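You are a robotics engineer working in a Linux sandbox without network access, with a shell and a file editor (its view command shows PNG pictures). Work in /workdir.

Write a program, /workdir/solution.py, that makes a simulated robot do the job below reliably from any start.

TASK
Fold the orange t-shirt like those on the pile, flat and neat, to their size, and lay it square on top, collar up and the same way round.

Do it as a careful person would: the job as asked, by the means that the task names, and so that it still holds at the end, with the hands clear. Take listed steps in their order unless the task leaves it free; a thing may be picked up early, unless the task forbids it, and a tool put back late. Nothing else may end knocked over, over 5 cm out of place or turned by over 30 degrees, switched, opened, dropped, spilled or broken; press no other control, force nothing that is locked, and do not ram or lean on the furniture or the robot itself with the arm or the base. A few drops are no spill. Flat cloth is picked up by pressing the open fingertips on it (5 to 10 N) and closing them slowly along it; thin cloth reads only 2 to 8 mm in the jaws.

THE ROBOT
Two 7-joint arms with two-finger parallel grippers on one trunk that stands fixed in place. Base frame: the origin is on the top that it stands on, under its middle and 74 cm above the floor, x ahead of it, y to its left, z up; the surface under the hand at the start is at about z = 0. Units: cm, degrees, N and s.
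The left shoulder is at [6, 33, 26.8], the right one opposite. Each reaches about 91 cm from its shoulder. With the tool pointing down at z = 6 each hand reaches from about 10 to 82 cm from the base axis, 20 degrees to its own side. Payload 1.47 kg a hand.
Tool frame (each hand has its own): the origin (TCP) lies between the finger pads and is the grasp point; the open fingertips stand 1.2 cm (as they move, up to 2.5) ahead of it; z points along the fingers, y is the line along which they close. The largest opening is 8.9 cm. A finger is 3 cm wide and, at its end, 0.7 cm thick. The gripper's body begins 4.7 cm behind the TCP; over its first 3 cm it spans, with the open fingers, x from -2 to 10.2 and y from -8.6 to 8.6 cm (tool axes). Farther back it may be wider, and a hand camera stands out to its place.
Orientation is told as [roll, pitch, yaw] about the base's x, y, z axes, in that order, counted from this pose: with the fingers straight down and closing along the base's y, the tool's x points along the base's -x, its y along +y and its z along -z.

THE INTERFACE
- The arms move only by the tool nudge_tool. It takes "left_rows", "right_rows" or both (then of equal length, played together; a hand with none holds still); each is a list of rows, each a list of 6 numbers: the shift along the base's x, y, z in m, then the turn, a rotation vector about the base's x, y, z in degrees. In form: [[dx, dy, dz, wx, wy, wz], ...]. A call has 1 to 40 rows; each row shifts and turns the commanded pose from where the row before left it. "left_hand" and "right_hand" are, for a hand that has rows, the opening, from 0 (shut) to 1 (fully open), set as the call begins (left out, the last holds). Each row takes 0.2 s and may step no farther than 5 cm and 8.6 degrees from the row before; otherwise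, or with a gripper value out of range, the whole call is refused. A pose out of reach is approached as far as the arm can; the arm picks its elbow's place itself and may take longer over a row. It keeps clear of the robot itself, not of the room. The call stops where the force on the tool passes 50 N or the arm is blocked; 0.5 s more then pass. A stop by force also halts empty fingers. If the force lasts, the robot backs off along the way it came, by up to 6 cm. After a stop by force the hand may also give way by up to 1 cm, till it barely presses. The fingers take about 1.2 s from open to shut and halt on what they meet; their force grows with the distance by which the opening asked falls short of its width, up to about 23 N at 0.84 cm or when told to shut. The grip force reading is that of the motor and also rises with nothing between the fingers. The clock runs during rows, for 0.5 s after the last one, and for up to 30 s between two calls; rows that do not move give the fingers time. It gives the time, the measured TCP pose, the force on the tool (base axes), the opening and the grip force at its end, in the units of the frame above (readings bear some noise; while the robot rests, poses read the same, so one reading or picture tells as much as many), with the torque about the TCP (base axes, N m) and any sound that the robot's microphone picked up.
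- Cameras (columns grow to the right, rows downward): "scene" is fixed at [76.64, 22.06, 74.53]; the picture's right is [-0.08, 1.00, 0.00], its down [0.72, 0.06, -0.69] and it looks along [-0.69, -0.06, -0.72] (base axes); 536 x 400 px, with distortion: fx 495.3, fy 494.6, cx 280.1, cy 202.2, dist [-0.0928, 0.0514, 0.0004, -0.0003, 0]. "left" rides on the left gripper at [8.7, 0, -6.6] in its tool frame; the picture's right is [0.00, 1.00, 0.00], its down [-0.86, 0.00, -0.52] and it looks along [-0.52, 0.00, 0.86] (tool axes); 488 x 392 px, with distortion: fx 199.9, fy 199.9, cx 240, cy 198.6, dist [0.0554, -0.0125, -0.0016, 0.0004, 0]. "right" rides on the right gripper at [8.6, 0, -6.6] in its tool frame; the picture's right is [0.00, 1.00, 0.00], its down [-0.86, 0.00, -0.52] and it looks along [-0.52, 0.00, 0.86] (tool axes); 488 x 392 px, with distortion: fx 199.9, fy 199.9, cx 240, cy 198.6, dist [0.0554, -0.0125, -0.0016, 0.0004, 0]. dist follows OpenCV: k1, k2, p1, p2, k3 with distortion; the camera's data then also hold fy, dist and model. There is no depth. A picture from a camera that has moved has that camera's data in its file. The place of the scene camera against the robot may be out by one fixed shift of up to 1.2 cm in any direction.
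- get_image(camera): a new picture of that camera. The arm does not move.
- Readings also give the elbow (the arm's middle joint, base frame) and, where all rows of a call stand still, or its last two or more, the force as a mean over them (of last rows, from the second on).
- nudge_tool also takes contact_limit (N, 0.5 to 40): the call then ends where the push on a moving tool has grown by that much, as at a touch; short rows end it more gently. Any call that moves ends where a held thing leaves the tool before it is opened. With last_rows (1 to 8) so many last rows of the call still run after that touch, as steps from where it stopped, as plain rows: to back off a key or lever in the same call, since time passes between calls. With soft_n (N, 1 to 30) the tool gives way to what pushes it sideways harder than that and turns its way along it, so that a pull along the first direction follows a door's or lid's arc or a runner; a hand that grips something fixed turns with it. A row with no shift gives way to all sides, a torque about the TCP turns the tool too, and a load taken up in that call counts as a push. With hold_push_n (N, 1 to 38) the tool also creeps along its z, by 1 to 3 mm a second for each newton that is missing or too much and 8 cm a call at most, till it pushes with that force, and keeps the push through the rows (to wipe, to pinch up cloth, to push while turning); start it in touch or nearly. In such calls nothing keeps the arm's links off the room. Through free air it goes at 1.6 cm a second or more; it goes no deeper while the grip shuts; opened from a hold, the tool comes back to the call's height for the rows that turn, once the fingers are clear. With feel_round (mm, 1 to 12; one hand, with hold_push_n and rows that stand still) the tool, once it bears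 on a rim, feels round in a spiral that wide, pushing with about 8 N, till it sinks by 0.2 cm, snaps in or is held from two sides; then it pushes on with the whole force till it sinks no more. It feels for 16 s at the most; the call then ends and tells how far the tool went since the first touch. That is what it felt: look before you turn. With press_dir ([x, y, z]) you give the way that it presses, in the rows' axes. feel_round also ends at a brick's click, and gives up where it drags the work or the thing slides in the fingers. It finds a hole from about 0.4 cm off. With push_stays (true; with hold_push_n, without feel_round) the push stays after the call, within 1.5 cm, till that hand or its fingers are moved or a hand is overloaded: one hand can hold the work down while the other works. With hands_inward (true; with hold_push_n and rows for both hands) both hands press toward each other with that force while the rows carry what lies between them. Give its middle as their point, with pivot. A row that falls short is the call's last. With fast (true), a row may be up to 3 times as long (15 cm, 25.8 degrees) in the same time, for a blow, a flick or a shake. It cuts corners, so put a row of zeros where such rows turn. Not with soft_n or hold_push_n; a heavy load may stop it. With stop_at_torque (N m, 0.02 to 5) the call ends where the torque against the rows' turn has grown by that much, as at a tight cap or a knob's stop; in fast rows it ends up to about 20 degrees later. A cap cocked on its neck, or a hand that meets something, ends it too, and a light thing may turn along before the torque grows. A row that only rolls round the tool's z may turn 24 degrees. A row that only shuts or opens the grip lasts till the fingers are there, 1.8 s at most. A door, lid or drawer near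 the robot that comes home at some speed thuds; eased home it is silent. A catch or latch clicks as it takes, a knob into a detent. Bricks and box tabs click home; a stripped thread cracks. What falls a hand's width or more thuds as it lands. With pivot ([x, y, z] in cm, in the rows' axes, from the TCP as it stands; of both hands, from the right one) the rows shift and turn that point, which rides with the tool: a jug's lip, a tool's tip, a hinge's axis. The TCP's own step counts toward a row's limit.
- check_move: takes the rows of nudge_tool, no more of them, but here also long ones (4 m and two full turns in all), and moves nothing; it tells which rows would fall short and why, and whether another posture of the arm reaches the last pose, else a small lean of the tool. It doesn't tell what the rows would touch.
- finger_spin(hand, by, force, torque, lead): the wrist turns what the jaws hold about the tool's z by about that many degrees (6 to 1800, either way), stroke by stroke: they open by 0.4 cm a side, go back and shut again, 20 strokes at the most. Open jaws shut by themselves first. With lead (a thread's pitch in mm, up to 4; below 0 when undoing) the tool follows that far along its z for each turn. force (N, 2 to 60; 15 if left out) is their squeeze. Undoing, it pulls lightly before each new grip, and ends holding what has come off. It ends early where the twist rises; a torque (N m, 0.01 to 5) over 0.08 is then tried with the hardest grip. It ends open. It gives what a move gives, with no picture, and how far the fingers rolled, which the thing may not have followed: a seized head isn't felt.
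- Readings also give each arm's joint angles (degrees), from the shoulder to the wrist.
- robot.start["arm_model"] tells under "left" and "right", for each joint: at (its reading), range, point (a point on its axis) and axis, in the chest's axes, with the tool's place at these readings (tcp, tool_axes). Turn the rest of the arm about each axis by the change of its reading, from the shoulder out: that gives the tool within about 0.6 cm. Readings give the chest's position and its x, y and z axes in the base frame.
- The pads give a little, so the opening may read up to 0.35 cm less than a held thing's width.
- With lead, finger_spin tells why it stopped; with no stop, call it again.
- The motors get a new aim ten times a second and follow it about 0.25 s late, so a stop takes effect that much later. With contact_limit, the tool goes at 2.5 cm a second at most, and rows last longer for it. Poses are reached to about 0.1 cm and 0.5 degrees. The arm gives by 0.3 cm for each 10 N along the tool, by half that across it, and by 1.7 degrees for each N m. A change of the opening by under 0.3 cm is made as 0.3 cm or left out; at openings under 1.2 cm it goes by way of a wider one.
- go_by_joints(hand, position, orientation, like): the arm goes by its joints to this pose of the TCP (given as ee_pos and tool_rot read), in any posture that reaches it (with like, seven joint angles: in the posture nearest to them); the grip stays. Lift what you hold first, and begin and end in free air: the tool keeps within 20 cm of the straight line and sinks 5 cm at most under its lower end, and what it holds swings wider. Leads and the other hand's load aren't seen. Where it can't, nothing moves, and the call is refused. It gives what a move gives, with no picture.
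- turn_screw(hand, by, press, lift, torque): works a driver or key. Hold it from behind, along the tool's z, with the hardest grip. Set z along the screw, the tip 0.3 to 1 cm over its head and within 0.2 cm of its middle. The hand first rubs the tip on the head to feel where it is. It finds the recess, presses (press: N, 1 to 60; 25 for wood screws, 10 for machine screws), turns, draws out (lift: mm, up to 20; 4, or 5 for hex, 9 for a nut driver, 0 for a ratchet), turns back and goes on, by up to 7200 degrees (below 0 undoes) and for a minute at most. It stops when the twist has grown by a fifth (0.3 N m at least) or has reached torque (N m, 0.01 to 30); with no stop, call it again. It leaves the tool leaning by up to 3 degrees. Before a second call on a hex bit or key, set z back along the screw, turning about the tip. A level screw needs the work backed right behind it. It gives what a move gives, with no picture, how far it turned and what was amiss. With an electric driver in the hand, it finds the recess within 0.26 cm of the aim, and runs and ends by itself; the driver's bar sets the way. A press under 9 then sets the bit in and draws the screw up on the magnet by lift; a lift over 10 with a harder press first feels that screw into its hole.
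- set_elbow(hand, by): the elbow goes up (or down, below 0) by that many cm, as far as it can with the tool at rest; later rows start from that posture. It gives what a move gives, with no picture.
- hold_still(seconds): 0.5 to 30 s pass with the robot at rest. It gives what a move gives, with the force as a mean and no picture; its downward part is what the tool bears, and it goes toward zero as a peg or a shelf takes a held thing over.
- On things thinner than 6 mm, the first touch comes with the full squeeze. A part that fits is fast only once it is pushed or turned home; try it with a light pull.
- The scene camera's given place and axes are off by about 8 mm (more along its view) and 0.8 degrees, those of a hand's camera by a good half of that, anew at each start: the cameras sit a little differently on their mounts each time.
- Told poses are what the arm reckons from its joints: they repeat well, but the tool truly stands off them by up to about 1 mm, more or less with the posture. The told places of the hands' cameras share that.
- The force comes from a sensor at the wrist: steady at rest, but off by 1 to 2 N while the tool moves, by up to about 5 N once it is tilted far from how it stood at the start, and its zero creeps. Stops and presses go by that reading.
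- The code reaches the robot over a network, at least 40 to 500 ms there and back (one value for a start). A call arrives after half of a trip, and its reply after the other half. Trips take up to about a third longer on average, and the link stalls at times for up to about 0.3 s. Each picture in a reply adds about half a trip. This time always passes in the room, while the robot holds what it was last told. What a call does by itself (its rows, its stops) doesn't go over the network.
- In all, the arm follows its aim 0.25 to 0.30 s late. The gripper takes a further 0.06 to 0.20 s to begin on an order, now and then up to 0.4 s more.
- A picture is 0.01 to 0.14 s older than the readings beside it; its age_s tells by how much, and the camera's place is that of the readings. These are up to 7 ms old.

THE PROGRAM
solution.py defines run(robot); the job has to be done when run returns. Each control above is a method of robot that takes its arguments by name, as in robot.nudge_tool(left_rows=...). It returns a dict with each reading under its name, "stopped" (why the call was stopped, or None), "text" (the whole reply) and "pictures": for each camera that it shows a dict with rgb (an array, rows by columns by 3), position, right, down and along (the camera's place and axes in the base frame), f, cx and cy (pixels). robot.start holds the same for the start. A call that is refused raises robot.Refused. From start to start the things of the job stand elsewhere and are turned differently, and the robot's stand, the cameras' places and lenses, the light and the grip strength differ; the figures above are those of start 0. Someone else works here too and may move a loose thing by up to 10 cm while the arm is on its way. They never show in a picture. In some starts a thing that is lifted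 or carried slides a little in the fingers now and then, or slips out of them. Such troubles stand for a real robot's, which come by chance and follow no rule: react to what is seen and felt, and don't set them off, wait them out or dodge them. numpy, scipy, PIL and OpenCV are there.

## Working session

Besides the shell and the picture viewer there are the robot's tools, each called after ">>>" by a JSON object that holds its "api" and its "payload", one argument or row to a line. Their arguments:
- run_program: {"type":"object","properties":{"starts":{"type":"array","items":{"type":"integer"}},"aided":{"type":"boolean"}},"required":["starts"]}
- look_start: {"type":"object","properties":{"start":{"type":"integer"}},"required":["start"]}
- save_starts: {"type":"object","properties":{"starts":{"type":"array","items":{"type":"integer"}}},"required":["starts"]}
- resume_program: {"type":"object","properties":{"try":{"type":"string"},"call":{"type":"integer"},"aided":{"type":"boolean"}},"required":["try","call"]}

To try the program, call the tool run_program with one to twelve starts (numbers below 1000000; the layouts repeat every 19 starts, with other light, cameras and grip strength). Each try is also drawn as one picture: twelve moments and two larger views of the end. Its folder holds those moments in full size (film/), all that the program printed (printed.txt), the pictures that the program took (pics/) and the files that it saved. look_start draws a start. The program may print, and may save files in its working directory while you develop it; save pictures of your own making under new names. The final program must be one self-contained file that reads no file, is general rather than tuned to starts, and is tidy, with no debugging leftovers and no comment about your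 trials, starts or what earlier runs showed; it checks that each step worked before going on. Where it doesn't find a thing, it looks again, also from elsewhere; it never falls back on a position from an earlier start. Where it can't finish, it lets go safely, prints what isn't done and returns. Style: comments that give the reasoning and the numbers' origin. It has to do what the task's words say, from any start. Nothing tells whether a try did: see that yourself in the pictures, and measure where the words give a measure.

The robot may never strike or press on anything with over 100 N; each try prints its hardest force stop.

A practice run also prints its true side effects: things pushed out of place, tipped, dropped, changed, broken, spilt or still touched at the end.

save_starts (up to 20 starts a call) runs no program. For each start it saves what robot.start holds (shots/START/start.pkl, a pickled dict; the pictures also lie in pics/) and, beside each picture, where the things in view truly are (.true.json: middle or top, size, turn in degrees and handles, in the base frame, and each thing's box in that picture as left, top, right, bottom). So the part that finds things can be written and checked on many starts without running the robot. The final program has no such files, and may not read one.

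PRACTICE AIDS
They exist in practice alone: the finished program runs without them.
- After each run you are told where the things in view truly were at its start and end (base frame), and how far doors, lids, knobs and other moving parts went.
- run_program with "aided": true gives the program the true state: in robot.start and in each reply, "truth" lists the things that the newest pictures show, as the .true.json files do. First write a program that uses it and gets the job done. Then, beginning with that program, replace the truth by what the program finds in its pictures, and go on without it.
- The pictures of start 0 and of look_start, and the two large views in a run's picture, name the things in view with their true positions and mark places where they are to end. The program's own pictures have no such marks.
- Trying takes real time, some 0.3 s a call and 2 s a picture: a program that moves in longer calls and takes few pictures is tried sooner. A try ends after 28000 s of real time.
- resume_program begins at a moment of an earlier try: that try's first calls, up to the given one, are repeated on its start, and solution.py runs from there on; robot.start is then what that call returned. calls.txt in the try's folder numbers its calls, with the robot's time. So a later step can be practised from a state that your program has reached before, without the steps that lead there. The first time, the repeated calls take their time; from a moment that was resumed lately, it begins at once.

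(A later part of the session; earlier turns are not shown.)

View /workdir/tmp/b.png

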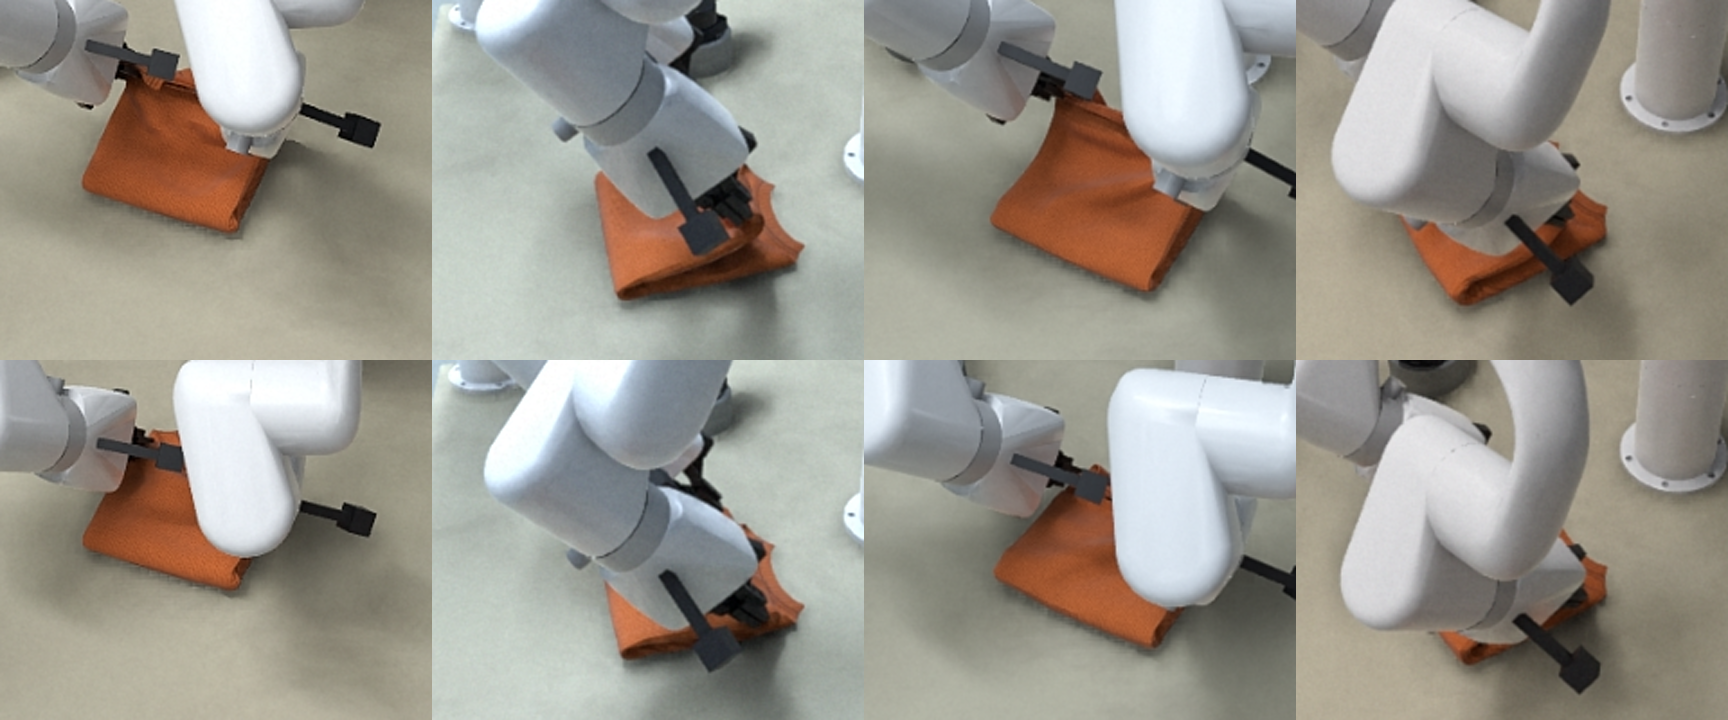

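```bash
cd /workdir; for n in $(ls runs | cut -d_ -f1 | sort -u); do d=$(ls -d runs/${n}_* | head -1); c=$(ls -d runs/${n}_* | wc -l); echo "== $n ($c) $(grep -h -A3 '^VARS.update\|^VARS *= *{.\+}\|^VARS\[\|^for .*VARS' $d/solution.py | tr -d '\n' | cut -c1-420)"; done | awk 'length>14' | head -50
```

```text
== 024 (12) for k in (8,9,13): VARS[k]=dict(zt=5)for k in (10,14,1): VARS[k]=dict(zt=3.5,d=9.5)for k in (11,18,12): VARS[k]=dict(zt=6.5,d=10.5,ze=2.8)for k in (2,16,5): VARS[k]=dict(zt=5,R=4,zp=8)
== 026 (12) for k in (9,13,2,14): VARS[k]=dict(zp=9)for k in (10,12,8,18): VARS[k]=dict(zp=9,pitch=30)for k in (16,11,5,1): VARS[k]=dict(zp=10.5)for k in (2,8,5): VARS[k]['regrip']=1
== 027 (12) for k in (0,4,7,17,9,12): VARS[k]=dict(zp=10)for k in (3,6,15,10,13,8): VARS[k]=dict(zp=10,pitch=30)
== 028 (12) for k in (0,9,8,15,3,17): VARS[k]=dict(gain=1.5,aside=0.6)for k in (4,7,12,1,2,14): VARS[k]=dict(gain=1.5,aside=0.6)
== 047 (12) VARS.update({0:dict(slip=(1,'left',0.3)),1:dict(slip=(1,'left',0.7)),2:dict(slip=(1,'right',0.4)),3:dict(slip=(2,'right',0.7)),4:dict(slip=(2,'left',0.45)),5:dict(slip=(3,'left',0.3)),6:dict(slip=(3,'right',0.7)),7:dict(slip=(4,'left',0.4)),8:dict(slip=(4,'right',0.7)),9:dict(slip=(5,'left',0.6)),10:dict(slip=(6,'left',0.6)),11:dict(slip=(8,'left',0.7))})
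== 060 (12) VARS.update({k:vs[k%4] for k in range(19)})grep: runs/002_start1/solution.py: No such file or directory
```

```bash
cd /workdir; for n in $(ls runs | cut -d_ -f1 | sort -u); do d=$(ls -d runs/${n}_* | head -1); c=$(ls -d runs/${n}_* | wc -l); [ -f $d/solution.py ] && echo "== $n ($c) $(awk '/def (fold_in_half|half_fold|fold_half|half)/{k=1;next} /^    def |^def /{k=0} k' $d/solution.py | grep -i 'lean\|pitch\|end *=' | tr -s ' ' | tr -d '\n' | cut -c1-260)"; done | awk '{k=$0; sub(/^== [0-9]+ \([0-9]+\)/,"",k); if(k!=p) print; p=k}'
```

```text
== 003 (1) 
== 013 (12)  pull, lean = V.get('pull', 7), V.get('lean', 20) end = pose(frame.at(2 * line - (u - pull), v), 3.0, yaws[hand], lean * frame.u)
== 015 (12)  pull, lean = V.get('pull', 7), V.get('lean', 25) end = pose(frame.at(2 * line - (u - pull), v), 3.0, yaw, lean * frame.u)
== 016 (4)  pull, lean = V.get('pull', 0), V.get('lean', 40) end = corner_pose(hand, frame, (2 * line - (u - pull), v), V.get('hz', 3.3), -toes[hand], lean)
== 021 (1)  pull, lean = V.get('pull', 0), V.get('lean', 40) end = corner_pose(hand, frame, (2 * line - (u - pull), v + np.sign(v) * V.get('spread', 0.4)), V.get('hz', 3.3), -toes[hand], lean)
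== 023 (12)  end = corner_pose(frame, (2 * line - u, v), 3.3, lean=40)
== 025 (1) 
== 026 (12)  end = corner_pose(frame, (2 * line - u, v), 3.3, lean=40)
== 060 (12)  end = corner_pose(frame, (2 * line - u, v), 3.3, lean=40) end = corner_pose(frame, (2 * line - u, v), V.get('z',3.3), lean=V.get('lean',40))
```

```bash
cd /workdir && ls && ls dev tmp | head -120 && cat dev/final.sh && wc solution.py && cmp solution.py final_059.py && echo same
```

```text
__pycache__
dev
final_051.py
final_053.py
final_059.py
pics
runs
shots
solution.py
src
src_024
src_027
src_028
src_046
src_old
start0
tmp
dev:
crop.py
dur.py
e1.py
e2.py
e3.py
e4.py
e5.py
e6.py
e7.py
e8.py
e9.py
elb.py
elbr.py
fin.py
final.sh
g.py
gbj.py
h.py
kin.py
land.py
lay.py
lg.sh
lib0.py
lib1.py
mk.sh
mont.py
pin.py
pin2.py
pin3.py
pk.py
pl.py
q3.py
rel.py
res2.py
resume.py
s1.py
s2.py
s3.py
s4.py
s5.py
seq.py
steps1.py
sum.sh
t1.py
t2.py
t3.py
t3m.py
t4.py
tops.py
tp.py
tr.py
tuck.py
v.sh
vis.py

tmp:
a.png
b.png
b1.png
b2.png
c.png
cs.py
half.py
log.txt
m0.png
m12.png
m16.png
m4.png
m8.png
r.py
r198.py
res.py
sc.py
sp.py
st.py
v.py
#!/bin/bash
cd /workdir; cat src/a_head.py src/b_arms.py src/c_eyes.py src/d_job.py | grep -v '# DEV' | python -c "import sys; sys.stdout.write(sys.stdin.read().rstrip()+'\n')" > solution.py; python -m py_compile solution.py; awk 'length>100{print FILENAME": "FNR": "length}' solution.py; grep -n 'V\.get\|note(\|self\.tag' solution.py; wc -l solution.py; date
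 1062  6879 53813 solution.py
same
```

```bash
cd /workdir && sed -n 1,420p solution.py
```

```text
"""Folds the orange t-shirt to the size of those on the pile and lays it on top of them.

The shirt lies on its face. Both hands fold each side, with its sleeve, over the back, bring the
hem up to the shoulders and turn the packet over like a page, so that its collar shows. Only the
left arm reaches the pile, and a packet that hangs from one hand falls into pleats; so that hand
draws it by its fold round the pile and up over the collars, and smooths it there. Every step is
planned from a picture of a hand's camera, checked by another, and tried again if it did not work.

Units: cm, degrees and N, in the base frame.
"""
import contextlib
import itertools
from functools import partial

import cv2
import numpy as np
from scipy.optimize import least_squares
from scipy.spatial import cKDTree
from scipy.spatial.transform import Rotation

HANDS = ("left", "right")
UP = np.array([0.0, 0.0, 1.0])
SHOULDER = {"left": np.array([6.0, 33.0]), "right": np.array([6.0, -33.0])}
FULL_OPEN = 8.9                     # the jaws' largest opening
TIP = 2.5                           # from the TCP to the tips of the shut fingers
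LENS = np.array([-8.7, 0.0, 9.1])   # the hand's camera from those tips, upright at yaw 0
EMPTY = 0.09                        # one ply, doubled, reads 0.15 in the jaws; empty jaws read 0
HALF_SPAN = 7.3                     # half the least distance of two hands' fingertips
FOLD_OPENING = 3.6                  # astride a packet's fold: one finger presses 3.2 cm inside it,
FOLD_INSET = 1.4                    # past the rounds of all plies, the other stands 0.4 outside
PRINT = 10.0                        # cm2 of white that mark a shirt's face; its print has 35
ROUND = 24.5                        # half the pile's diagonal, half a packet's width and 2 to spare
TOLERANCE = 2.5                     # the task's, for the size and for the edges
TRIES = 4                           # for each step


class Trouble(Exception):
    """A step did not go as planned; the job lets go, looks again and may repeat it."""


def unit(degrees):
    return np.array([np.cos(np.radians(degrees)), np.sin(np.radians(degrees))])


def heading(vector):
    return np.degrees(np.arctan2(vector[1], vector[0]))


def nearest_turn(angle, to, period=360.0):
    """The equivalent of `angle` that lies closest to `to`."""
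    return to + (angle - to + period / 2) % period - period / 2


class Frame:
    """Axes on the table: u runs toward a garment's collar, v to the right of that."""

    def __init__(self, origin, angle):
        self.origin, self.angle = np.array(origin, float), angle
        self.u, self.v = unit(angle), unit(angle - 90)

    def at(self, u, v):
        return self.origin + u * self.u + v * self.v

    def local(self, points):
        return (np.asarray(points) - self.origin) @ np.array([self.u, self.v]).T

    def moved(self, u, v):
        return Frame(self.at(u, v), self.angle)


# ---------------------------------------------------------------- moving the hands

def pose(xy, z, yaw, lean=(0.0, 0.0)):
    """A hand's pose: where its shut fingertips are, its yaw and its lean.

    The lean is a level vector, in degrees, toward which the fingers point. The yaw is not
    wrapped: it stays between -360 and 0, the ends of the wrist's turn for an arm that points
    ahead, so that straight blends of these poses never cross the wrist's stop.
    """
    return np.array([xy[0], xy[1], z, yaw, lean[0], lean[1]], float)


def at_height(p, z):
    return np.r_[p[:2], z, p[3:]]


def tilt(lean):
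    return Rotation.from_rotvec([lean[1], -lean[0], 0.0], degrees=True)


def tcp_of(p):
    turn = tilt(p[4:]) * Rotation.from_euler("z", p[3], degrees=True)
    return p[:3] + TIP * turn.apply(UP), turn


def view_pose(xy, height, yaw):
    """Puts the hand's camera over xy.

    It looks 31 degrees in toward the fingers; with the hand pitched by half of that, what lies
    straight below it shows well clear of them.
    """
    p = pose(xy, height, yaw, -15 * unit(yaw))
    p[:3] -= tcp_of(p)[1].apply(LENS)
    return p


def within_reach(hand, p):
    """Leans a hand about its fingertips, as far as its wrist needs to stay in a good range.

    By the arm's model the wrist is 27 cm up the tool, and the arm is stretched with it 63 cm
    from the shoulder (plus an offset of 7.6). Close in, the elbow backs out behind the
    shoulder, where the left arm has the wall: the inner bound keeps it within 10 cm.
    The last joint stops 355 degrees short of the arm's heading; the elbow can lend 7 more.
    """
    arm, p = heading(p[:2] - SHOULDER[hand]), p.copy()
    outward, p[3] = unit(arm), max(p[3], arm - 362)
    inner = np.interp(p[2], [1, 3, 6, 9, 13, 21], [11.5, 16, 21.5, 25.5, 27.5, 28.5])
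    for _ in range(4):
        wrist = p[:3] + tilt(p[4:]).apply(np.r_[-7.6 * outward, 27]) - np.r_[SHOULDER[hand], 26.8]
        excess = max(np.linalg.norm(wrist) - 63, 0) - max(inner - wrist[:2] @ outward, 0)
        p[4:] += np.degrees(excess / 27) * outward
    return p


def blend(hand, start, end, rows):
    """The poses of a straight move. A hand that starts out of range comes into it by degrees."""
    lack = within_reach(hand, start) - start
    return [within_reach(hand, start + (end - start) * t) - (1 - t) * lack
            for t in np.linspace(0, 1, rows + 1)[1:]]


class Arms:
    """Moves the hands through absolute poses, and raises Trouble where they do not get there."""

    def __init__(self, robot):
        self.robot = robot
        self.at = {hand: np.zeros(6) for hand in HANDS}
        self._read(robot.start, self.at)

    def _read(self, reply, expected):
        self.reply = reply
        for hand in HANDS:
            turn = Rotation.from_euler("xyz", reply[hand + "_tool_rot"], degrees=True)
            fingers = turn.apply(-UP)
            lean = fingers[:2] * np.degrees(1 / np.sinc(np.arccos(min(1.0, -fingers[2])) / np.pi))
            yaw = heading((tilt(lean).inv() * turn).apply([1.0, 0.0, 0.0]))
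            tip = np.array(reply[hand + "_ee_pos"]) + TIP * fingers
            self.at[hand] = pose(tip, tip[2], nearest_turn(yaw, expected[hand][3]), lean)

    def _call(self, control, arguments, expected):
        """Tells whether the call was carried out. A refused one may have been broken off on its
        way, so the hands' poses are then read anew."""
        try:
            reply, carried_out = control(**arguments), True
        except self.robot.Refused as refusal:
            print(f"A move was refused: {refusal}.")
            reply, carried_out = self.robot.hold_still(seconds=0.5), False
        self._read(reply, expected)
        if reply["stopped"]:
            raise Trouble(f"a move was stopped ({reply['stopped']})")
        return carried_out

    def progress(self, ways):
        """The index of those poses, on equally long ways, that the hands are nearest to."""
        return np.argmin(sum(np.linalg.norm(np.array(way) - self.at[hand], axis=1)
                             for hand, way in ways.items()))

    def _nudge(self, tracks, opening, options):
        """One call with a pose a row. If it is broken off, the rest is sent again."""
        goal = {**self.at, **{hand: track[-1] for hand, track in tracks.items()}}
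        for _ in range(TRIES):
            arguments = dict(options)
            for hand, track in tracks.items():
                stations = [tcp_of(p) for p in [self.at[hand]] + track]
                arguments[hand + "_rows"] = [
                    np.r_[(b - a) / 100, (rb * ra.inv()).as_rotvec(degrees=True)].tolist()
                    for (a, ra), (b, rb) in zip(stations, stations[1:])]
                if opening is not None:
                    arguments[hand + "_hand"] = opening / FULL_OPEN
            if self._call(self.robot.nudge_tool, arguments, goal):
                break
            done = self.progress(tracks)
            tracks = {hand: track[done:] for hand, track in tracks.items()}
        else:
            raise Trouble("a move was refused again and again")
        # Poses are met to 0.1 cm; only a pressing hand may be higher or lower.
        axes = 2 if "hold_push_n" in options else 3
        for hand in tracks:
            if np.linalg.norm((self.at[hand] - goal[hand])[:axes]) > 1.5:
                raise Trouble(f"the {hand} hand fell short of its aim")

    def move(self, ways, opening=None, step=4.2):
        """Takes each hand through its poses, in step with the other, `step` cm a row at most."""
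        if not all(np.isfinite(way).all() for way in ways.values()):
            raise Trouble("the picture gave no place to go to")
        tracks = {hand: [self.at[hand]] for hand in ways}
        for leg in range(max(len(way) for way in ways.values())):
            for rows in range(1, 90):
                legs = {hand: blend(hand, tracks[hand][-1], way[min(leg, len(way) - 1)], rows)
                        for hand, way in ways.items()}
                steps = np.concatenate([np.diff(tracks[hand][-1:] + legs[hand], axis=0)
                                        for hand in ways])
                # A row may go 5 cm and turn 8.6 degrees.
                if (np.linalg.norm(steps[:, :3], axis=1).max() <= step
                        and np.linalg.norm(steps[:, 3:], axis=1).max() <= 8.0):
                    break
            for hand in ways:
                tracks[hand] += legs[hand]
        # A call takes 40 rows. Cloth is carried in shorter ones, as long ones may be broken off.
        rows, most = len(tracks[next(iter(ways))]) - 1, 12 if any(map(self.holds, ways)) else 40
        for part in np.array_split(np.arange(1, rows + 1), np.ceil(rows / most)):
            self._nudge({hand: [track[i] for i in part] for hand, track in tracks.items()},
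                        opening, {})

    def stay(self, hands, rows, opening=None, **options):
        self._nudge({hand: [self.at[hand]] * rows for hand in hands}, opening, options)

    def centre_left_elbow(self):
        """Brings the left elbow back over its arm, with the hand upright and far out in free air.

        The first and the third joint nearly share one axis, so they may stand far apart. If a move
        then takes the third near a quarter turn, the elbow swings out to the wall.
        """
        def centred():
            return abs(self.reply["left_joint angles"][2]) < 8

        if centred():
            return
        p = self.at["left"]
        arm, (place, turn) = heading(p[:2] - SHOULDER["left"]), tcp_of(p)
        # With the third and the fifth joint at zero, the whole arm lies in one upright plane.
        arguments = dict(hand="left", position=place.tolist(),
                         orientation=turn.as_euler("xyz", degrees=True).tolist(),
                         like=[-arm, 16, 0, 97, 0, 67, p[3] - arm + 180])
        self._call(self.robot.go_by_joints, arguments, dict(self.at))
        if not centred():
            raise Trouble("the left elbow could not be brought back")

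    def raised(self, hand, z):
        """The hand's pose as it stands, but at least z high."""
        return at_height(self.at[hand], max(self.at[hand][2], z))

    def holds(self, hand):
        """Whether the jaws are shut on cloth, which reads 0.8 cm at the most."""
        return EMPTY < self.reply[hand + "_width"] < 1.5


# ---------------------------------------------------------------- seeing

class Shot:
    """One picture of the named camera, with the outlines of the orange things in it."""

    def __init__(self, name, picture, mounts):
        self.name, self.picture, self.mounts = name, picture, mounts
        self.rgb = cv2.GaussianBlur(np.asarray(picture["rgb"], np.float32), (0, 0), 0.7)
        self.matrix = np.array([[picture["f"], 0, picture["cx"]],
                                [0, picture.get("fy", picture["f"]), picture["cy"]], [0, 0, 1.0]])
        self.dist = np.array(picture.get("dist", np.zeros(5)), float)
        self.blobs = self._find_blobs()

    def _find_blobs(self):
        """Each as (rays of its outline, which of them are a true edge and not a hidden one)."""
        fine = cv2.resize(self.rgb, None, fx=2, fy=2, interpolation=cv2.INTER_LINEAR)
        red, green, blue = np.moveaxis(fine, 2, 0)
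        # (R - G) / (R + G) is about 0.35 on the cloth and 0.05 on the table, in any light.
        dark = red < 0.27 * np.percentile(red, 80)
        orange = ((red - green) > 0.19 * (red + green + 10)) & (green > 0.9 * blue) & ~dark
        orange = cv2.morphologyEx(orange.astype(np.uint8), cv2.MORPH_OPEN, np.ones((3, 3)))
        # The black fingers, the gripper's body at the bottom and the rim cut outlines off.
        hidden = cv2.morphologyEx(dark.astype(np.uint8), cv2.MORPH_OPEN, np.ones((9, 9)))
        hidden[-130:] = 1
        labels = cv2.connectedComponents(hidden)[1]
        hidden = (labels == labels[-1, 0]).astype(np.uint8)
        hidden[:1], hidden[:, :1], hidden[:, -1:] = 1, 1, 1
        hidden = cv2.dilate(hidden, np.ones((13, 13)))
        blobs = []
        for contour in cv2.findContours(orange, cv2.RETR_EXTERNAL, cv2.CHAIN_APPROX_NONE)[0]:
            if cv2.contourArea(contour) > 3000:
                pixels = contour[::2, 0]
                seen = hidden[pixels[:, 1], pixels[:, 0]] == 0
                blobs.append((self.rays((pixels - 0.5) / 2), seen))
        return blobs

    def rays(self, pixels):
        flat = cv2.undistortPoints(np.asarray(pixels, float)[:, None], self.matrix, self.dist)[:, 0]
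        return np.c_[flat, np.ones(len(flat))]

    def camera(self, mount=None):
        """Place and axes of the camera, with the mount's error (shift, turn) taken out."""
        mount = self.mounts[self.name] if mount is None else mount
        axes = np.array([self.picture[axis] for axis in ("right", "down", "along")], float).T
        return (np.array(self.picture["position"], float) + axes @ mount[:3],
                axes @ Rotation.from_rotvec(mount[3:], degrees=True).as_matrix())

    def on_plane(self, rays, z, mount=None):
        place, axes = self.camera(mount)
        ways = rays @ axes.T
        return place[:2] + ways[:, :2] * ((place[2] - z) / np.maximum(-ways[:, 2:], 0.05))

    def from_above(self, frame, us, vs, z):
        """The picture redrawn on the level z: a row for each of us, a column for each of vs."""
        u, v = np.meshgrid(us, vs, indexing="ij")
        points = np.c_[frame.at(u.reshape(-1, 1), v.reshape(-1, 1)), np.full(u.size, z)]
        place, axes = self.camera()
        pixels = cv2.projectPoints((points - place) @ axes, np.zeros(3), np.zeros(3),
                                   self.matrix, self.dist)[0]
        return cv2.remap(self.rgb, pixels.reshape(*u.shape, 2).astype(np.float32), None,
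                         cv2.INTER_LINEAR)

    def outlines(self, z):
        return [Outline(self, rays, seen, z) for rays, seen in self.blobs]

    def outline_near(self, xy, z, least_area=120.0):
        """The orange thing on the level z that is nearest to xy, or None."""
        found = [o for o in self.outlines(z) if least_area < o.area < 2500]
        return max(found, default=None, key=lambda o: cv2.pointPolygonTest(
            o.points.astype(np.float32), tuple(map(float, xy)), True))


class Outline:
    """The outline of an orange thing, taken to lie on the level z."""

    def __init__(self, shot, rays, seen, z):
        self.shot, self.rays, self.seen, self.z = shot, rays, seen, z
        self.points = shot.on_plane(rays, z)
        moments = cv2.moments(self.points.astype(np.float32))
        self.area = moments["m00"]
        self.centre = np.array([moments["m10"], moments["m01"]]) / max(self.area, 1e-6)
        self.whole = seen.mean() > 0.985

    def on_level(self, z):
        return Outline(self.shot, self.rays, self.seen, z)

    def square_angle(self, near):
        """The direction, of four, that most of the outline runs along or across."""
        chords = np.roll(self.points, -10, 0) - np.roll(self.points, 10, 0)
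        angles, lengths = heading(chords.T), np.hypot(*chords.T)
        best = max(range(90), key=lambda a: lengths @ (abs(nearest_turn(angles, a, 90) - a) < 5))
        for _ in range(3):
            turned = nearest_turn(angles, best, 90)
            close = abs(turned - best) < 8
            best = np.average(turned[close], weights=lengths[close])
        return nearest_turn(best, near, 90)

    def white_print(self, shot=None, z=None):
        """The middle of the white print inside the outline, and the area that it covers.

        It is taken from the outline's own picture and level, unless others are given.
        """
        frame, grid = Frame(self.centre, 90), np.arange(-16, 16, 0.1)
        blue = (shot or self.shot).from_above(frame, grid, grid, z or self.z)[..., 2]
        corners = np.round((frame.local(self.points)[:, ::-1] + 16) / 0.1).astype(np.int32)
        inside = cv2.fillPoly(np.zeros(blue.shape, np.uint8), [corners], 1)
        inside = cv2.erode(inside, np.ones((15, 15))) > 0
        # The orange cloth has little blue in it; the print has three times as much or more.
        cloth = np.median(blue[inside])
        weight = np.clip((blue - 1.6 * cloth - 15) / (cloth + 15), 0, 1) * inside
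        total = weight.sum() + 1e-6
        return frame.at(weight.sum(1) @ grid / total, weight.sum(0) @ grid / total), total * 0.01

    def collar_span(self, frame):
        """The distance between the collar's ends, which stand out of the top edge about 5 cm to
        either side of frame.u."""
        u, v = frame.local(self.points).T
        ends = [v[near & (u > u[near].max() - 0.1)].mean()
                for near in (abs(v - 4.3) < 2.3, abs(v + 4.3) < 2.3)]
        return ends[0] - ends[1]

    def share_on(self, other, xy, radius=11.0):
        """How much of what shows of this outline around xy lies on the other one."""
        near = self.points[self.seen & (np.linalg.norm(self.points - xy, axis=1) < radius)]
        return np.mean(cKDTree(other.points).query(near)[0] < 0.9) if len(near) > 20 else 0.0


class Shirt:
    """The shirt at its full length, in a frame set on the hem below the middle of the collar."""

    def __init__(self, outline, angle=None):
        self.outline = outline
        if angle is None:
            # Of the four sides of an open shirt only the hem is a long straight edge.
            def flush(a):
                u = outline.points @ unit(a)
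                rim = outline.points[u < u.min() + 1.5]
                return len(rim) * np.ptp(rim @ unit(a - 90))
            angle = max(outline.square_angle(135) + np.array([0, 90, -90, -180]), key=flush)
        frame = Frame(outline.centre, outline.square_angle(angle))
        u, v = frame.local(outline.points).T
        # The two ends of the collar, some 10 cm apart, are the highest points of the outline.
        ends = []
        for _ in range(2):
            free = abs(v - ends[0][1]) > 6 if ends else np.isfinite(v)
            peak = np.flatnonzero(free)[np.argmax(u[free])]
            ends.append((u[peak], v[(u > u[peak] - 0.3) & (abs(v - v[peak]) < 2)].mean()))
        top, middle = np.mean(ends, 0)
        hem = np.median(u[(u < u.min() + 4) & (abs(v - middle) < 6)])
        self.frame, self.length = frame.moved(hem, middle), top - hem
        self.u, self.v = self.frame.local(outline.points).T

    def edge(self, side, low, high):
        """How far the edge on one side (+1 or -1) lies from the middle line, between two u."""
        return np.median(side * self.v[(side * self.v > 0) & (self.u > low) & (self.u < high)])

    def reach(self, side, low, high):
        """The same for the farthest point."""
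        return np.max(side * self.v[(self.u > low) & (self.u < high)])

    def hem_corner(self, side):
        out = self.edge(side, 1.5, 4.5)
        beside = (side * self.v > out - 4) & (side * self.v < out - 1) & (self.u < 6)
        return np.array([np.median(self.u[beside]), side * out])

    def cuff(self, side):
        """The upper and the lower corner of a sleeve that stands out."""
        points, out = np.c_[self.u, self.v], side * self.v
        sleeve = points[(out > out.max() - 6) & (self.u > 0.4 * self.length)]
        return points[np.argmax(out)], sleeve[np.argmax(sleeve @ [-1.0, 0.3 * side])]


class Packet:
```

```bash
cd /workdir && sed -n 420,760p solution.py
```

```text
class Packet:
    """A folded shirt, in a frame set on its middle."""

    def __init__(self, outline, angle):
        self.outline = outline
        frame = Frame(outline.centre, outline.square_angle(angle))
        points = frame.local(outline.points)
        low, high = points.min(0), points.max(0)
        self.frame = frame.moved(*(low + high) / 2)
        self.length, self.width = self.size = high - low
        self.u, self.v = self.frame.local(outline.points).T

    def fold_at(self, v):
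        """The u of the folded edge, which lies opposite the collar. Near a corner it is read a
        little farther in, so that no points of the side edge are mixed in."""
        v = np.clip(v, 3.5 - self.width / 2, self.width / 2 - 3.5)
        return np.median(self.u[(self.u < 4 - self.length / 2) & (abs(self.v - v) < 1.5)])

    def edge(self, side, low, high):
        return np.median(side * self.v[(side * self.v > 0) & (self.u > low) & (self.u < high)])


class Pile(Packet):
    """The top shirt of the pile, from its outlines in a view from aside and one from above."""

    def __init__(self, outlines):
        # The two lines of sight to the middle of the print cross at the height of the top.
        rows, sums = [], []
        for o in outlines:
            place = o.shot.camera()[0]
            slope = (o.white_print()[0] - place[:2]) / (o.z - place[2])
            rows += [[1, 0, -slope[0]], [0, 1, -slope[1]]]
            sums += list(place[:2] - slope * place[2])
        crossing = np.linalg.lstsq(np.array(rows), np.array(sums), rcond=None)[0]
        if np.abs(np.array(rows) @ crossing - sums).max() > 0.5 or not 1 < crossing[2] < 15:
            raise Trouble("the pile moved while it was measured")
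        self.print_at, self.top = crossing[:2], crossing[2]
        # A folded shirt is widest about 1 cm under its top. The print lies low on the chest, so
        # the collar is on the far side of the middle from it.
        above = outlines[-1].on_level(self.top - 1)
        super().__init__(above, heading(above.centre - self.print_at))


def fit_mounts(outlines):
    """Finds how the two hand cameras sit on their mounts from views of one flat outline.

    The told camera poses are off by about 0.45 cm and 0.45 degrees, which would put an edge
    up to 1 cm wrong; the hands' own poses are good to 0.1 cm. So the errors are those that
    make all views agree. Returns them and the share of the outlines that then agrees.
    """
    def placed(errors):
        return [o.shot.on_plane(o.rays, o.z, errors.reshape(2, 6)[HANDS.index(o.shot.name)])
                for o in outlines]

    def misfit(errors):
        points = placed(errors)
        gaps = [((points[i][mine] - points[j][theirs]) * normals).sum(1)
                for i, mine, j, theirs, normals in links]
        # Neighbouring points err alike, so each counts as if it were only good to 0.8 cm.
        return np.concatenate([np.concatenate(gaps) / 0.8, errors / usual])

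    errors, usual = np.zeros(12), np.tile([0.3, 0.3, 0.45, 0.3, 0.3, 0.3], 2)
    for reach in (2.0, 1.0, 0.5, 0.4):
        points, links, shares = placed(errors), [], np.eye(len(outlines))
        for i, j in itertools.permutations(range(len(outlines)), 2):
            mine = np.flatnonzero(outlines[i].seen)[::5]
            gap, theirs = cKDTree(points[j]).query(points[i][mine])
            shown = outlines[j].seen[theirs]
            keep = shown & (gap < reach)
            along = (np.roll(points[j], -4, 0) - np.roll(points[j], 4, 0))[theirs[keep]]
            normals = along[:, ::-1] * [1, -1] / (np.hypot(*along.T)[:, None] + 1e-9)
            links.append((i, mine[keep], j, theirs[keep], normals))
            shares[i, j] = keep.sum() / max(shown.sum(), 1)
        errors = least_squares(misfit, errors).x
    return dict(zip(HANDS, errors.reshape(2, 6))), np.maximum(shares, shares.T).min()


# ---------------------------------------------------------------- ways for the cloth

def arc(start, end, height, lean=(0.0, 0.0), count=14):
    """Poses on half an ellipse from start to end, leaning by `lean` more at its top."""
    way = []
    for t in np.linspace(0, 1, count + 1)[1:]:
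        p = start + (end - start) * t
        p[:2] = start[:2] + (end[:2] - start[:2]) * (1 - np.cos(np.pi * t)) / 2
        p[2] += height * np.sin(np.pi * t)
        p[4:] += np.asarray(lean) * np.sin(np.pi * t)
        way.append(p)
    return way


def corner_pose(frame, uv, z, lean=0.0, apart=9.0):
    """One of two hands on an edge that lies across frame.u; the jaws close along u.

    The right hand's camera then stands out toward the left hand. Upright, they would touch with
    the fingertips 15.7 cm apart; each degree that they lean apart gains 0.165 cm.
    """
    return pose(frame.at(*uv), z, frame.angle - 270,
                lean * frame.u - np.sign(uv[1]) * apart * frame.v)


def drawbar(z):
    """How far behind a hand that tows at the height z the packet bears on the table.

    A drawn packet follows like a cart whose axle is the middle of the part that lies on the
    table. That part begins 4 cm behind the hand and ends with what the lift leaves of the packet.
    """
    return np.interp(z, [5, 9], [11.0, 8.3])


def towing_pose(axle, course, z, twist=0.0):
    """The left hand as it draws a packet by its fold, in the direction `course`.

    While the axle goes straight ahead or stands, nothing is scrubbed sideways, which would kink
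    the fold beside the fingers and make a corner droop.
    """
    return pose(axle + drawbar(z) * unit(course), z, course - 270 + twist)


def way_round(pile, grip):
    """Places of the axle and courses, on a spiral from the grip to the pile's collar side."""
    course = grip[3] + 270
    axle = grip[:2] - drawbar(0) * unit(course)
    # Measured from the side that faces the robot, since the table ends behind the pile.
    first, last = (nearest_turn(a, 180) for a in (heading(axle - pile.origin), pile.angle))
    spare = np.linalg.norm(axle - pile.origin) - ROUND
    way = []
    for t in np.linspace(0, 1, 11)[1:]:
        ahead = pile.origin + (ROUND + spare * (1 - t) ** 2) * unit(first + (last - first) * t)
        # Over a short way the packet slides rather than turns: 5 degrees a cm at the most.
        limit = 5 * np.linalg.norm(ahead - axle)
        course += np.clip(nearest_turn(heading(ahead - axle), course) - course, -limit, limit)
        axle = ahead
        way.append((axle, course))
    return way


# ---------------------------------------------------------------- the job

class Job:
    def __init__(self, robot):
        self.robot, self.arms = robot, Arms(robot)
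        self.mounts = {camera: np.zeros(6) for camera in HANDS + ("scene",)}
        self.shirt = None       # as last seen at its full length
        self.collar = None      # the span of its collar, lying flat
        self.packet = None      # as last seen folded in half
        self.expected = None    # the packet's frame by the hands' last work on it
        self.pile = None        # as last seen without the shirt
        self.stack = None       # the pile with the shirt on it
        self.poor_grips = 0     # how often the packet's corners had to be let go again
        self.smoothed = False   # whether the fingers have been over the shirt on the pile

    def steps(self):
        """Each as (what it is for, the check that it is done, the work that does it)."""
        return [
            ("found", lambda: self.shirt is not None, self.survey),
            ("compared with the pile", lambda: self.pile is not None, self.measure_pile),
            ("folded on one side", partial(self.is_side_in, 1), partial(self.fold_side, 1)),
            ("folded on the other", partial(self.is_side_in, -1), partial(self.fold_side, -1)),
            ("folded in half", self.is_halved, self.fold_in_half),
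            ("turned collar up", self.is_face_up, self.turn_over),
            ("laid on the pile", self.is_on_pile, self.lay_on_pile),
            ("smooth", self.is_smooth, self.smooth),
        ]

    def bring_about(self, done, work):
        """Checks, works and checks again, a few times over. Tells whether it is done."""
        for tries_left in range(TRIES, -1, -1):
            try:
                if done():
                    return True
                if tries_left:
                    work()
            # An outline that is too odd to be measured raises ValueError.
            except (Trouble, ValueError, self.robot.Refused) as trouble:
                print(f"Trouble: {trouble}.")
                self.let_go()
        return False

    # ------------------------------------------------------------ looking

    def shoot(self, camera):
        reply = self.robot.get_image(camera=camera)
        return Shot(camera, reply["pictures"][camera], self.mounts)

    def left_aside(self):
        """Takes the left hand up and out of the right camera's view, and its elbow off the wall."""
        arms = self.arms
        way = [arms.raised("left", 10), pose((60, 44), 20, np.clip(arms.at["left"][3], -225, -90))]
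        if np.linalg.norm(arms.at["left"][:3] - way[-1][:3]) > 1:
            # Round the front of the left arm's foot, which its hand cannot pass closely.
            if arms.at["left"][0] < 25:
                way.insert(1, pose((34, 14), 12, way[-1][3]))
            arms.move({"left": way, "right": [arms.raised("right", 14)]}, FULL_OPEN)
        arms.centre_left_elbow()

    def right_aside(self):
        """Takes the right hand out of the left one's way, to where its camera sees the pile."""
        aside = pose((58, 4), 30, -110, 60 * unit(70))
        self.arms.move({"right": [self.arms.raised("right", 20), aside]}, FULL_OPEN)

    def look(self, hand, xy, z, height, yaw):
        """The whole outline of the cloth around xy, from above; if need be from several sides."""
        for turn in (yaw, yaw, -135, -60 if yaw < -135 else -210):
            # The picture reaches farther on the fingers' side, so the camera stands a little back.
            view = view_pose(xy - 0.11 * height * unit(turn), height, turn)
            self.arms.move({hand: [view]}, FULL_OPEN)
            outline = self.shoot(hand).outline_near(xy, z)
            if outline is not None and outline.whole:
                return outline
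            if outline is not None:
                xy = outline.centre
        raise Trouble("the shirt is not to be seen as a whole")

    def look_at_shirt(self):
        """From 44 cm up the picture takes in the open shirt, which lies about 0.3 cm thick."""
        frame = self.shirt.frame
        self.left_aside()
        return self.look("right", frame.at(self.shirt.length / 2, 0), 0.3, 44, frame.angle - 360)

    def look_at_packet(self, hand):
        """Finds the folded shirt on the table; its edges are widest about 0.8 cm above it."""
        outline = self.look(hand, self.expected.origin, 0.8, 32, -135)
        packet = Packet(outline, self.expected.angle)
        if np.linalg.norm(packet.frame.origin - self.pile.frame.origin) < self.pile.width:
            raise Trouble("the shirt is not to be told from the pile")
        # A packet fills over four fifths of the rectangle round it, a heap two thirds.
        fill = outline.area / packet.size.prod()
        if fill < 0.75 or np.abs(packet.size - self.pile.size).max() > 6:
            raise Trouble("the shirt does not lie as a packet")
        self.packet = packet

    def survey(self):
        """Finds the shirt, and calibrates both cameras on its outline from several sides."""
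        # The fixed camera shows roughly where it lies; it covers some 1200 cm2, the pile a third
        # of that. If the arms hide it there, the search begins below the right hand.
        below = self.arms.at["right"][:2]
        rough = self.shoot("scene").outline_near(below, 0.3, least_area=700)
        self.left_aside()
        outlines = [self.look("right", rough.centre if rough else below, 0.3, 44, -215)]
        middle = outlines[0].centre
        # Views that differ in height and in place show a mount's turn, those that differ in
        # yaw show its shift. The left hand keeps in front of its foot, for its elbow's sake.
        views = [("right", (8, 8), 30, -135), ("right", (-2, -10), 34, -135),
                 ("right", (2, -6), 30, -45), ("left", (22, 20), 32, -90),
                 ("left", (12, 0), 32, -90), ("left", (12, 6), 34, -150)]
        for hand, offset, height, yaw in views:
            ways = {hand: [view_pose(middle + offset, height, yaw)]}
            if hand == "left":
                ways["right"] = [pose((40, -24), 24, -135)]
            self.arms.move(ways, FULL_OPEN)
            outlines.append(self.shoot(hand).outline_near(middle, 0.3))
        outlines = [o for o in outlines if o is not None]
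        mounts, agreement = fit_mounts(outlines)
        if agreement < 0.6 or len(outlines) < 6:
            raise Trouble("the views of the shirt do not agree")
        self.mounts.update(mounts)
        self.shirt = Shirt(outlines[0].on_level(0.3))
        self.collar = self.shirt.outline.collar_span(self.shirt.frame)

    def find_pile(self):
        """The pile as it stands now: its place, the way its collars point, its size and height."""
        # The search begins beside the shirt, on the left arm's side of the table.
        guess = self.shirt.frame.at(16, 42) if self.pile is None else self.pile.frame.origin

        def view(xy, height):
            way = [self.arms.raised("left", 16), view_pose(xy, height, -90)]
            self.arms.move({"left": way}, FULL_OPEN)
            # The level is a first guess, good enough to tell a printed packet from other things.
            found = [o for o in self.shoot("left").outlines(6.0)
                     if 200 < o.area < 800 and o.white_print()[1] > PRINT]
            return min(found, key=lambda o: np.linalg.norm(o.centre - guess), default=None)

        for offset in ((0, 0), (-6, 16), (-6, -16)):
            found = view(guess + offset, 38)
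            if found is not None:
                break
        else:
            raise Trouble("the pile is not to be seen")
        aside, above = (view(found.centre + offset, 34) for offset in ((-14, 1), (0, 1)))
        if aside is None or above is None or not above.whole:
            raise Trouble("the pile is not to be seen as a whole")
        return Pile([aside, above])

    def measure_pile(self):
        self.pile = self.find_pile()

    # ------------------------------------------------------------ holding cloth

    def pinch(self, grips, outline, opening, force, clear):
        """Pinches the cloth at the given poses; `clear` is a height just over the cloth."""
        arms, hands = self.arms, list(grips)
        arms.move({hand: [at_height(p, clear + 2)] for hand, p in grips.items()}, opening)
        for hand, p in grips.items():
            there = self.shoot(hand).outline_near(p[:2], outline.z, 30)
            # From so close a thick edge is seen aslant, and only two thirds of it may match.
            if there is None or there.share_on(outline, p[:2]) < 0.4:
                raise Trouble("the shirt no longer lies where it was seen")
        arms.move({hand: [at_height(p, clear)] for hand, p in grips.items()})
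        # The press closes in at 1.6 cm a second or more, and a row takes 0.2 s.
        arms.stay(hands, 3 + int(np.ceil(2.4 * clear)), hold_push_n=force)
        if any(abs(arms.reply[hand + "_force"][2] - force) > 3 for hand in hands):
            arms.stay(hands, 3, hold_push_n=force)
        arms.stay(hands, 2, 0.0, hold_push_n=force)
        arms.stay(hands, 1)
        if not all(arms.holds(hand) for hand in hands):
            raise Trouble("a pinch caught no cloth")

    def carry(self, ways, no_return, step=4.2):
        """Carries the cloth along the ways. If a hand loses it, the other still sets it down.

        It goes back if that happens before the share `no_return` of the way, else it goes on.
        """
        ways = {hand: [self.arms.at[hand]] + way for hand, way in ways.items()}
        try:
            self.arms.move({hand: way[1:] for hand, way in ways.items()}, step=step)
        except Trouble:
            if all(self.arms.holds(hand) for hand in ways):
                raise
            done, count = self.arms.progress(ways), len(next(iter(ways.values())))
            rest = slice(done, None, 1 if done >= no_return * count else -1)
            self.arms.move({hand: way[rest] for hand, way in ways.items()}, step=step)

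    def release(self, hands, onward=(0.0, 0.0), opening=5.0):
        """Opens wide, so that the pinched ridge springs flat, and leaves along `onward`.

        Cloth can cling to a fingertip and would be dragged off its place; a twist of the hand to
        either side, just over the cloth, drops it where it belongs.
        """
        self.arms.stay(hands, 1, opening)
        # Each as (cm onward, cm up, degrees of twist).
        stations = [(2, 0, 0), (3, 2, 0), (3, 4.6, 0), (3, 4.6, 30), (3, 4.6, -30), (3, 4.6, 0)]
        self.arms.move({hand: [self.arms.at[hand] + np.r_[np.multiply(out, onward), up, turn, 0, 0]
                               for out, up, turn in stations] for hand in hands}, step=1.4)

    def part_hands(self):
        """Takes two hands that have worked side by side up, apart and back from the left foot."""
        frame, ways = self.shirt.frame, {}
        for hand, side in zip(HANDS, (1, -1)):
            p = self.arms.raised(hand, 9)
            ways[hand] = [p, pose(p[:2] - 8 * frame.u + 6 * side * frame.v, 13, p[3])]
```

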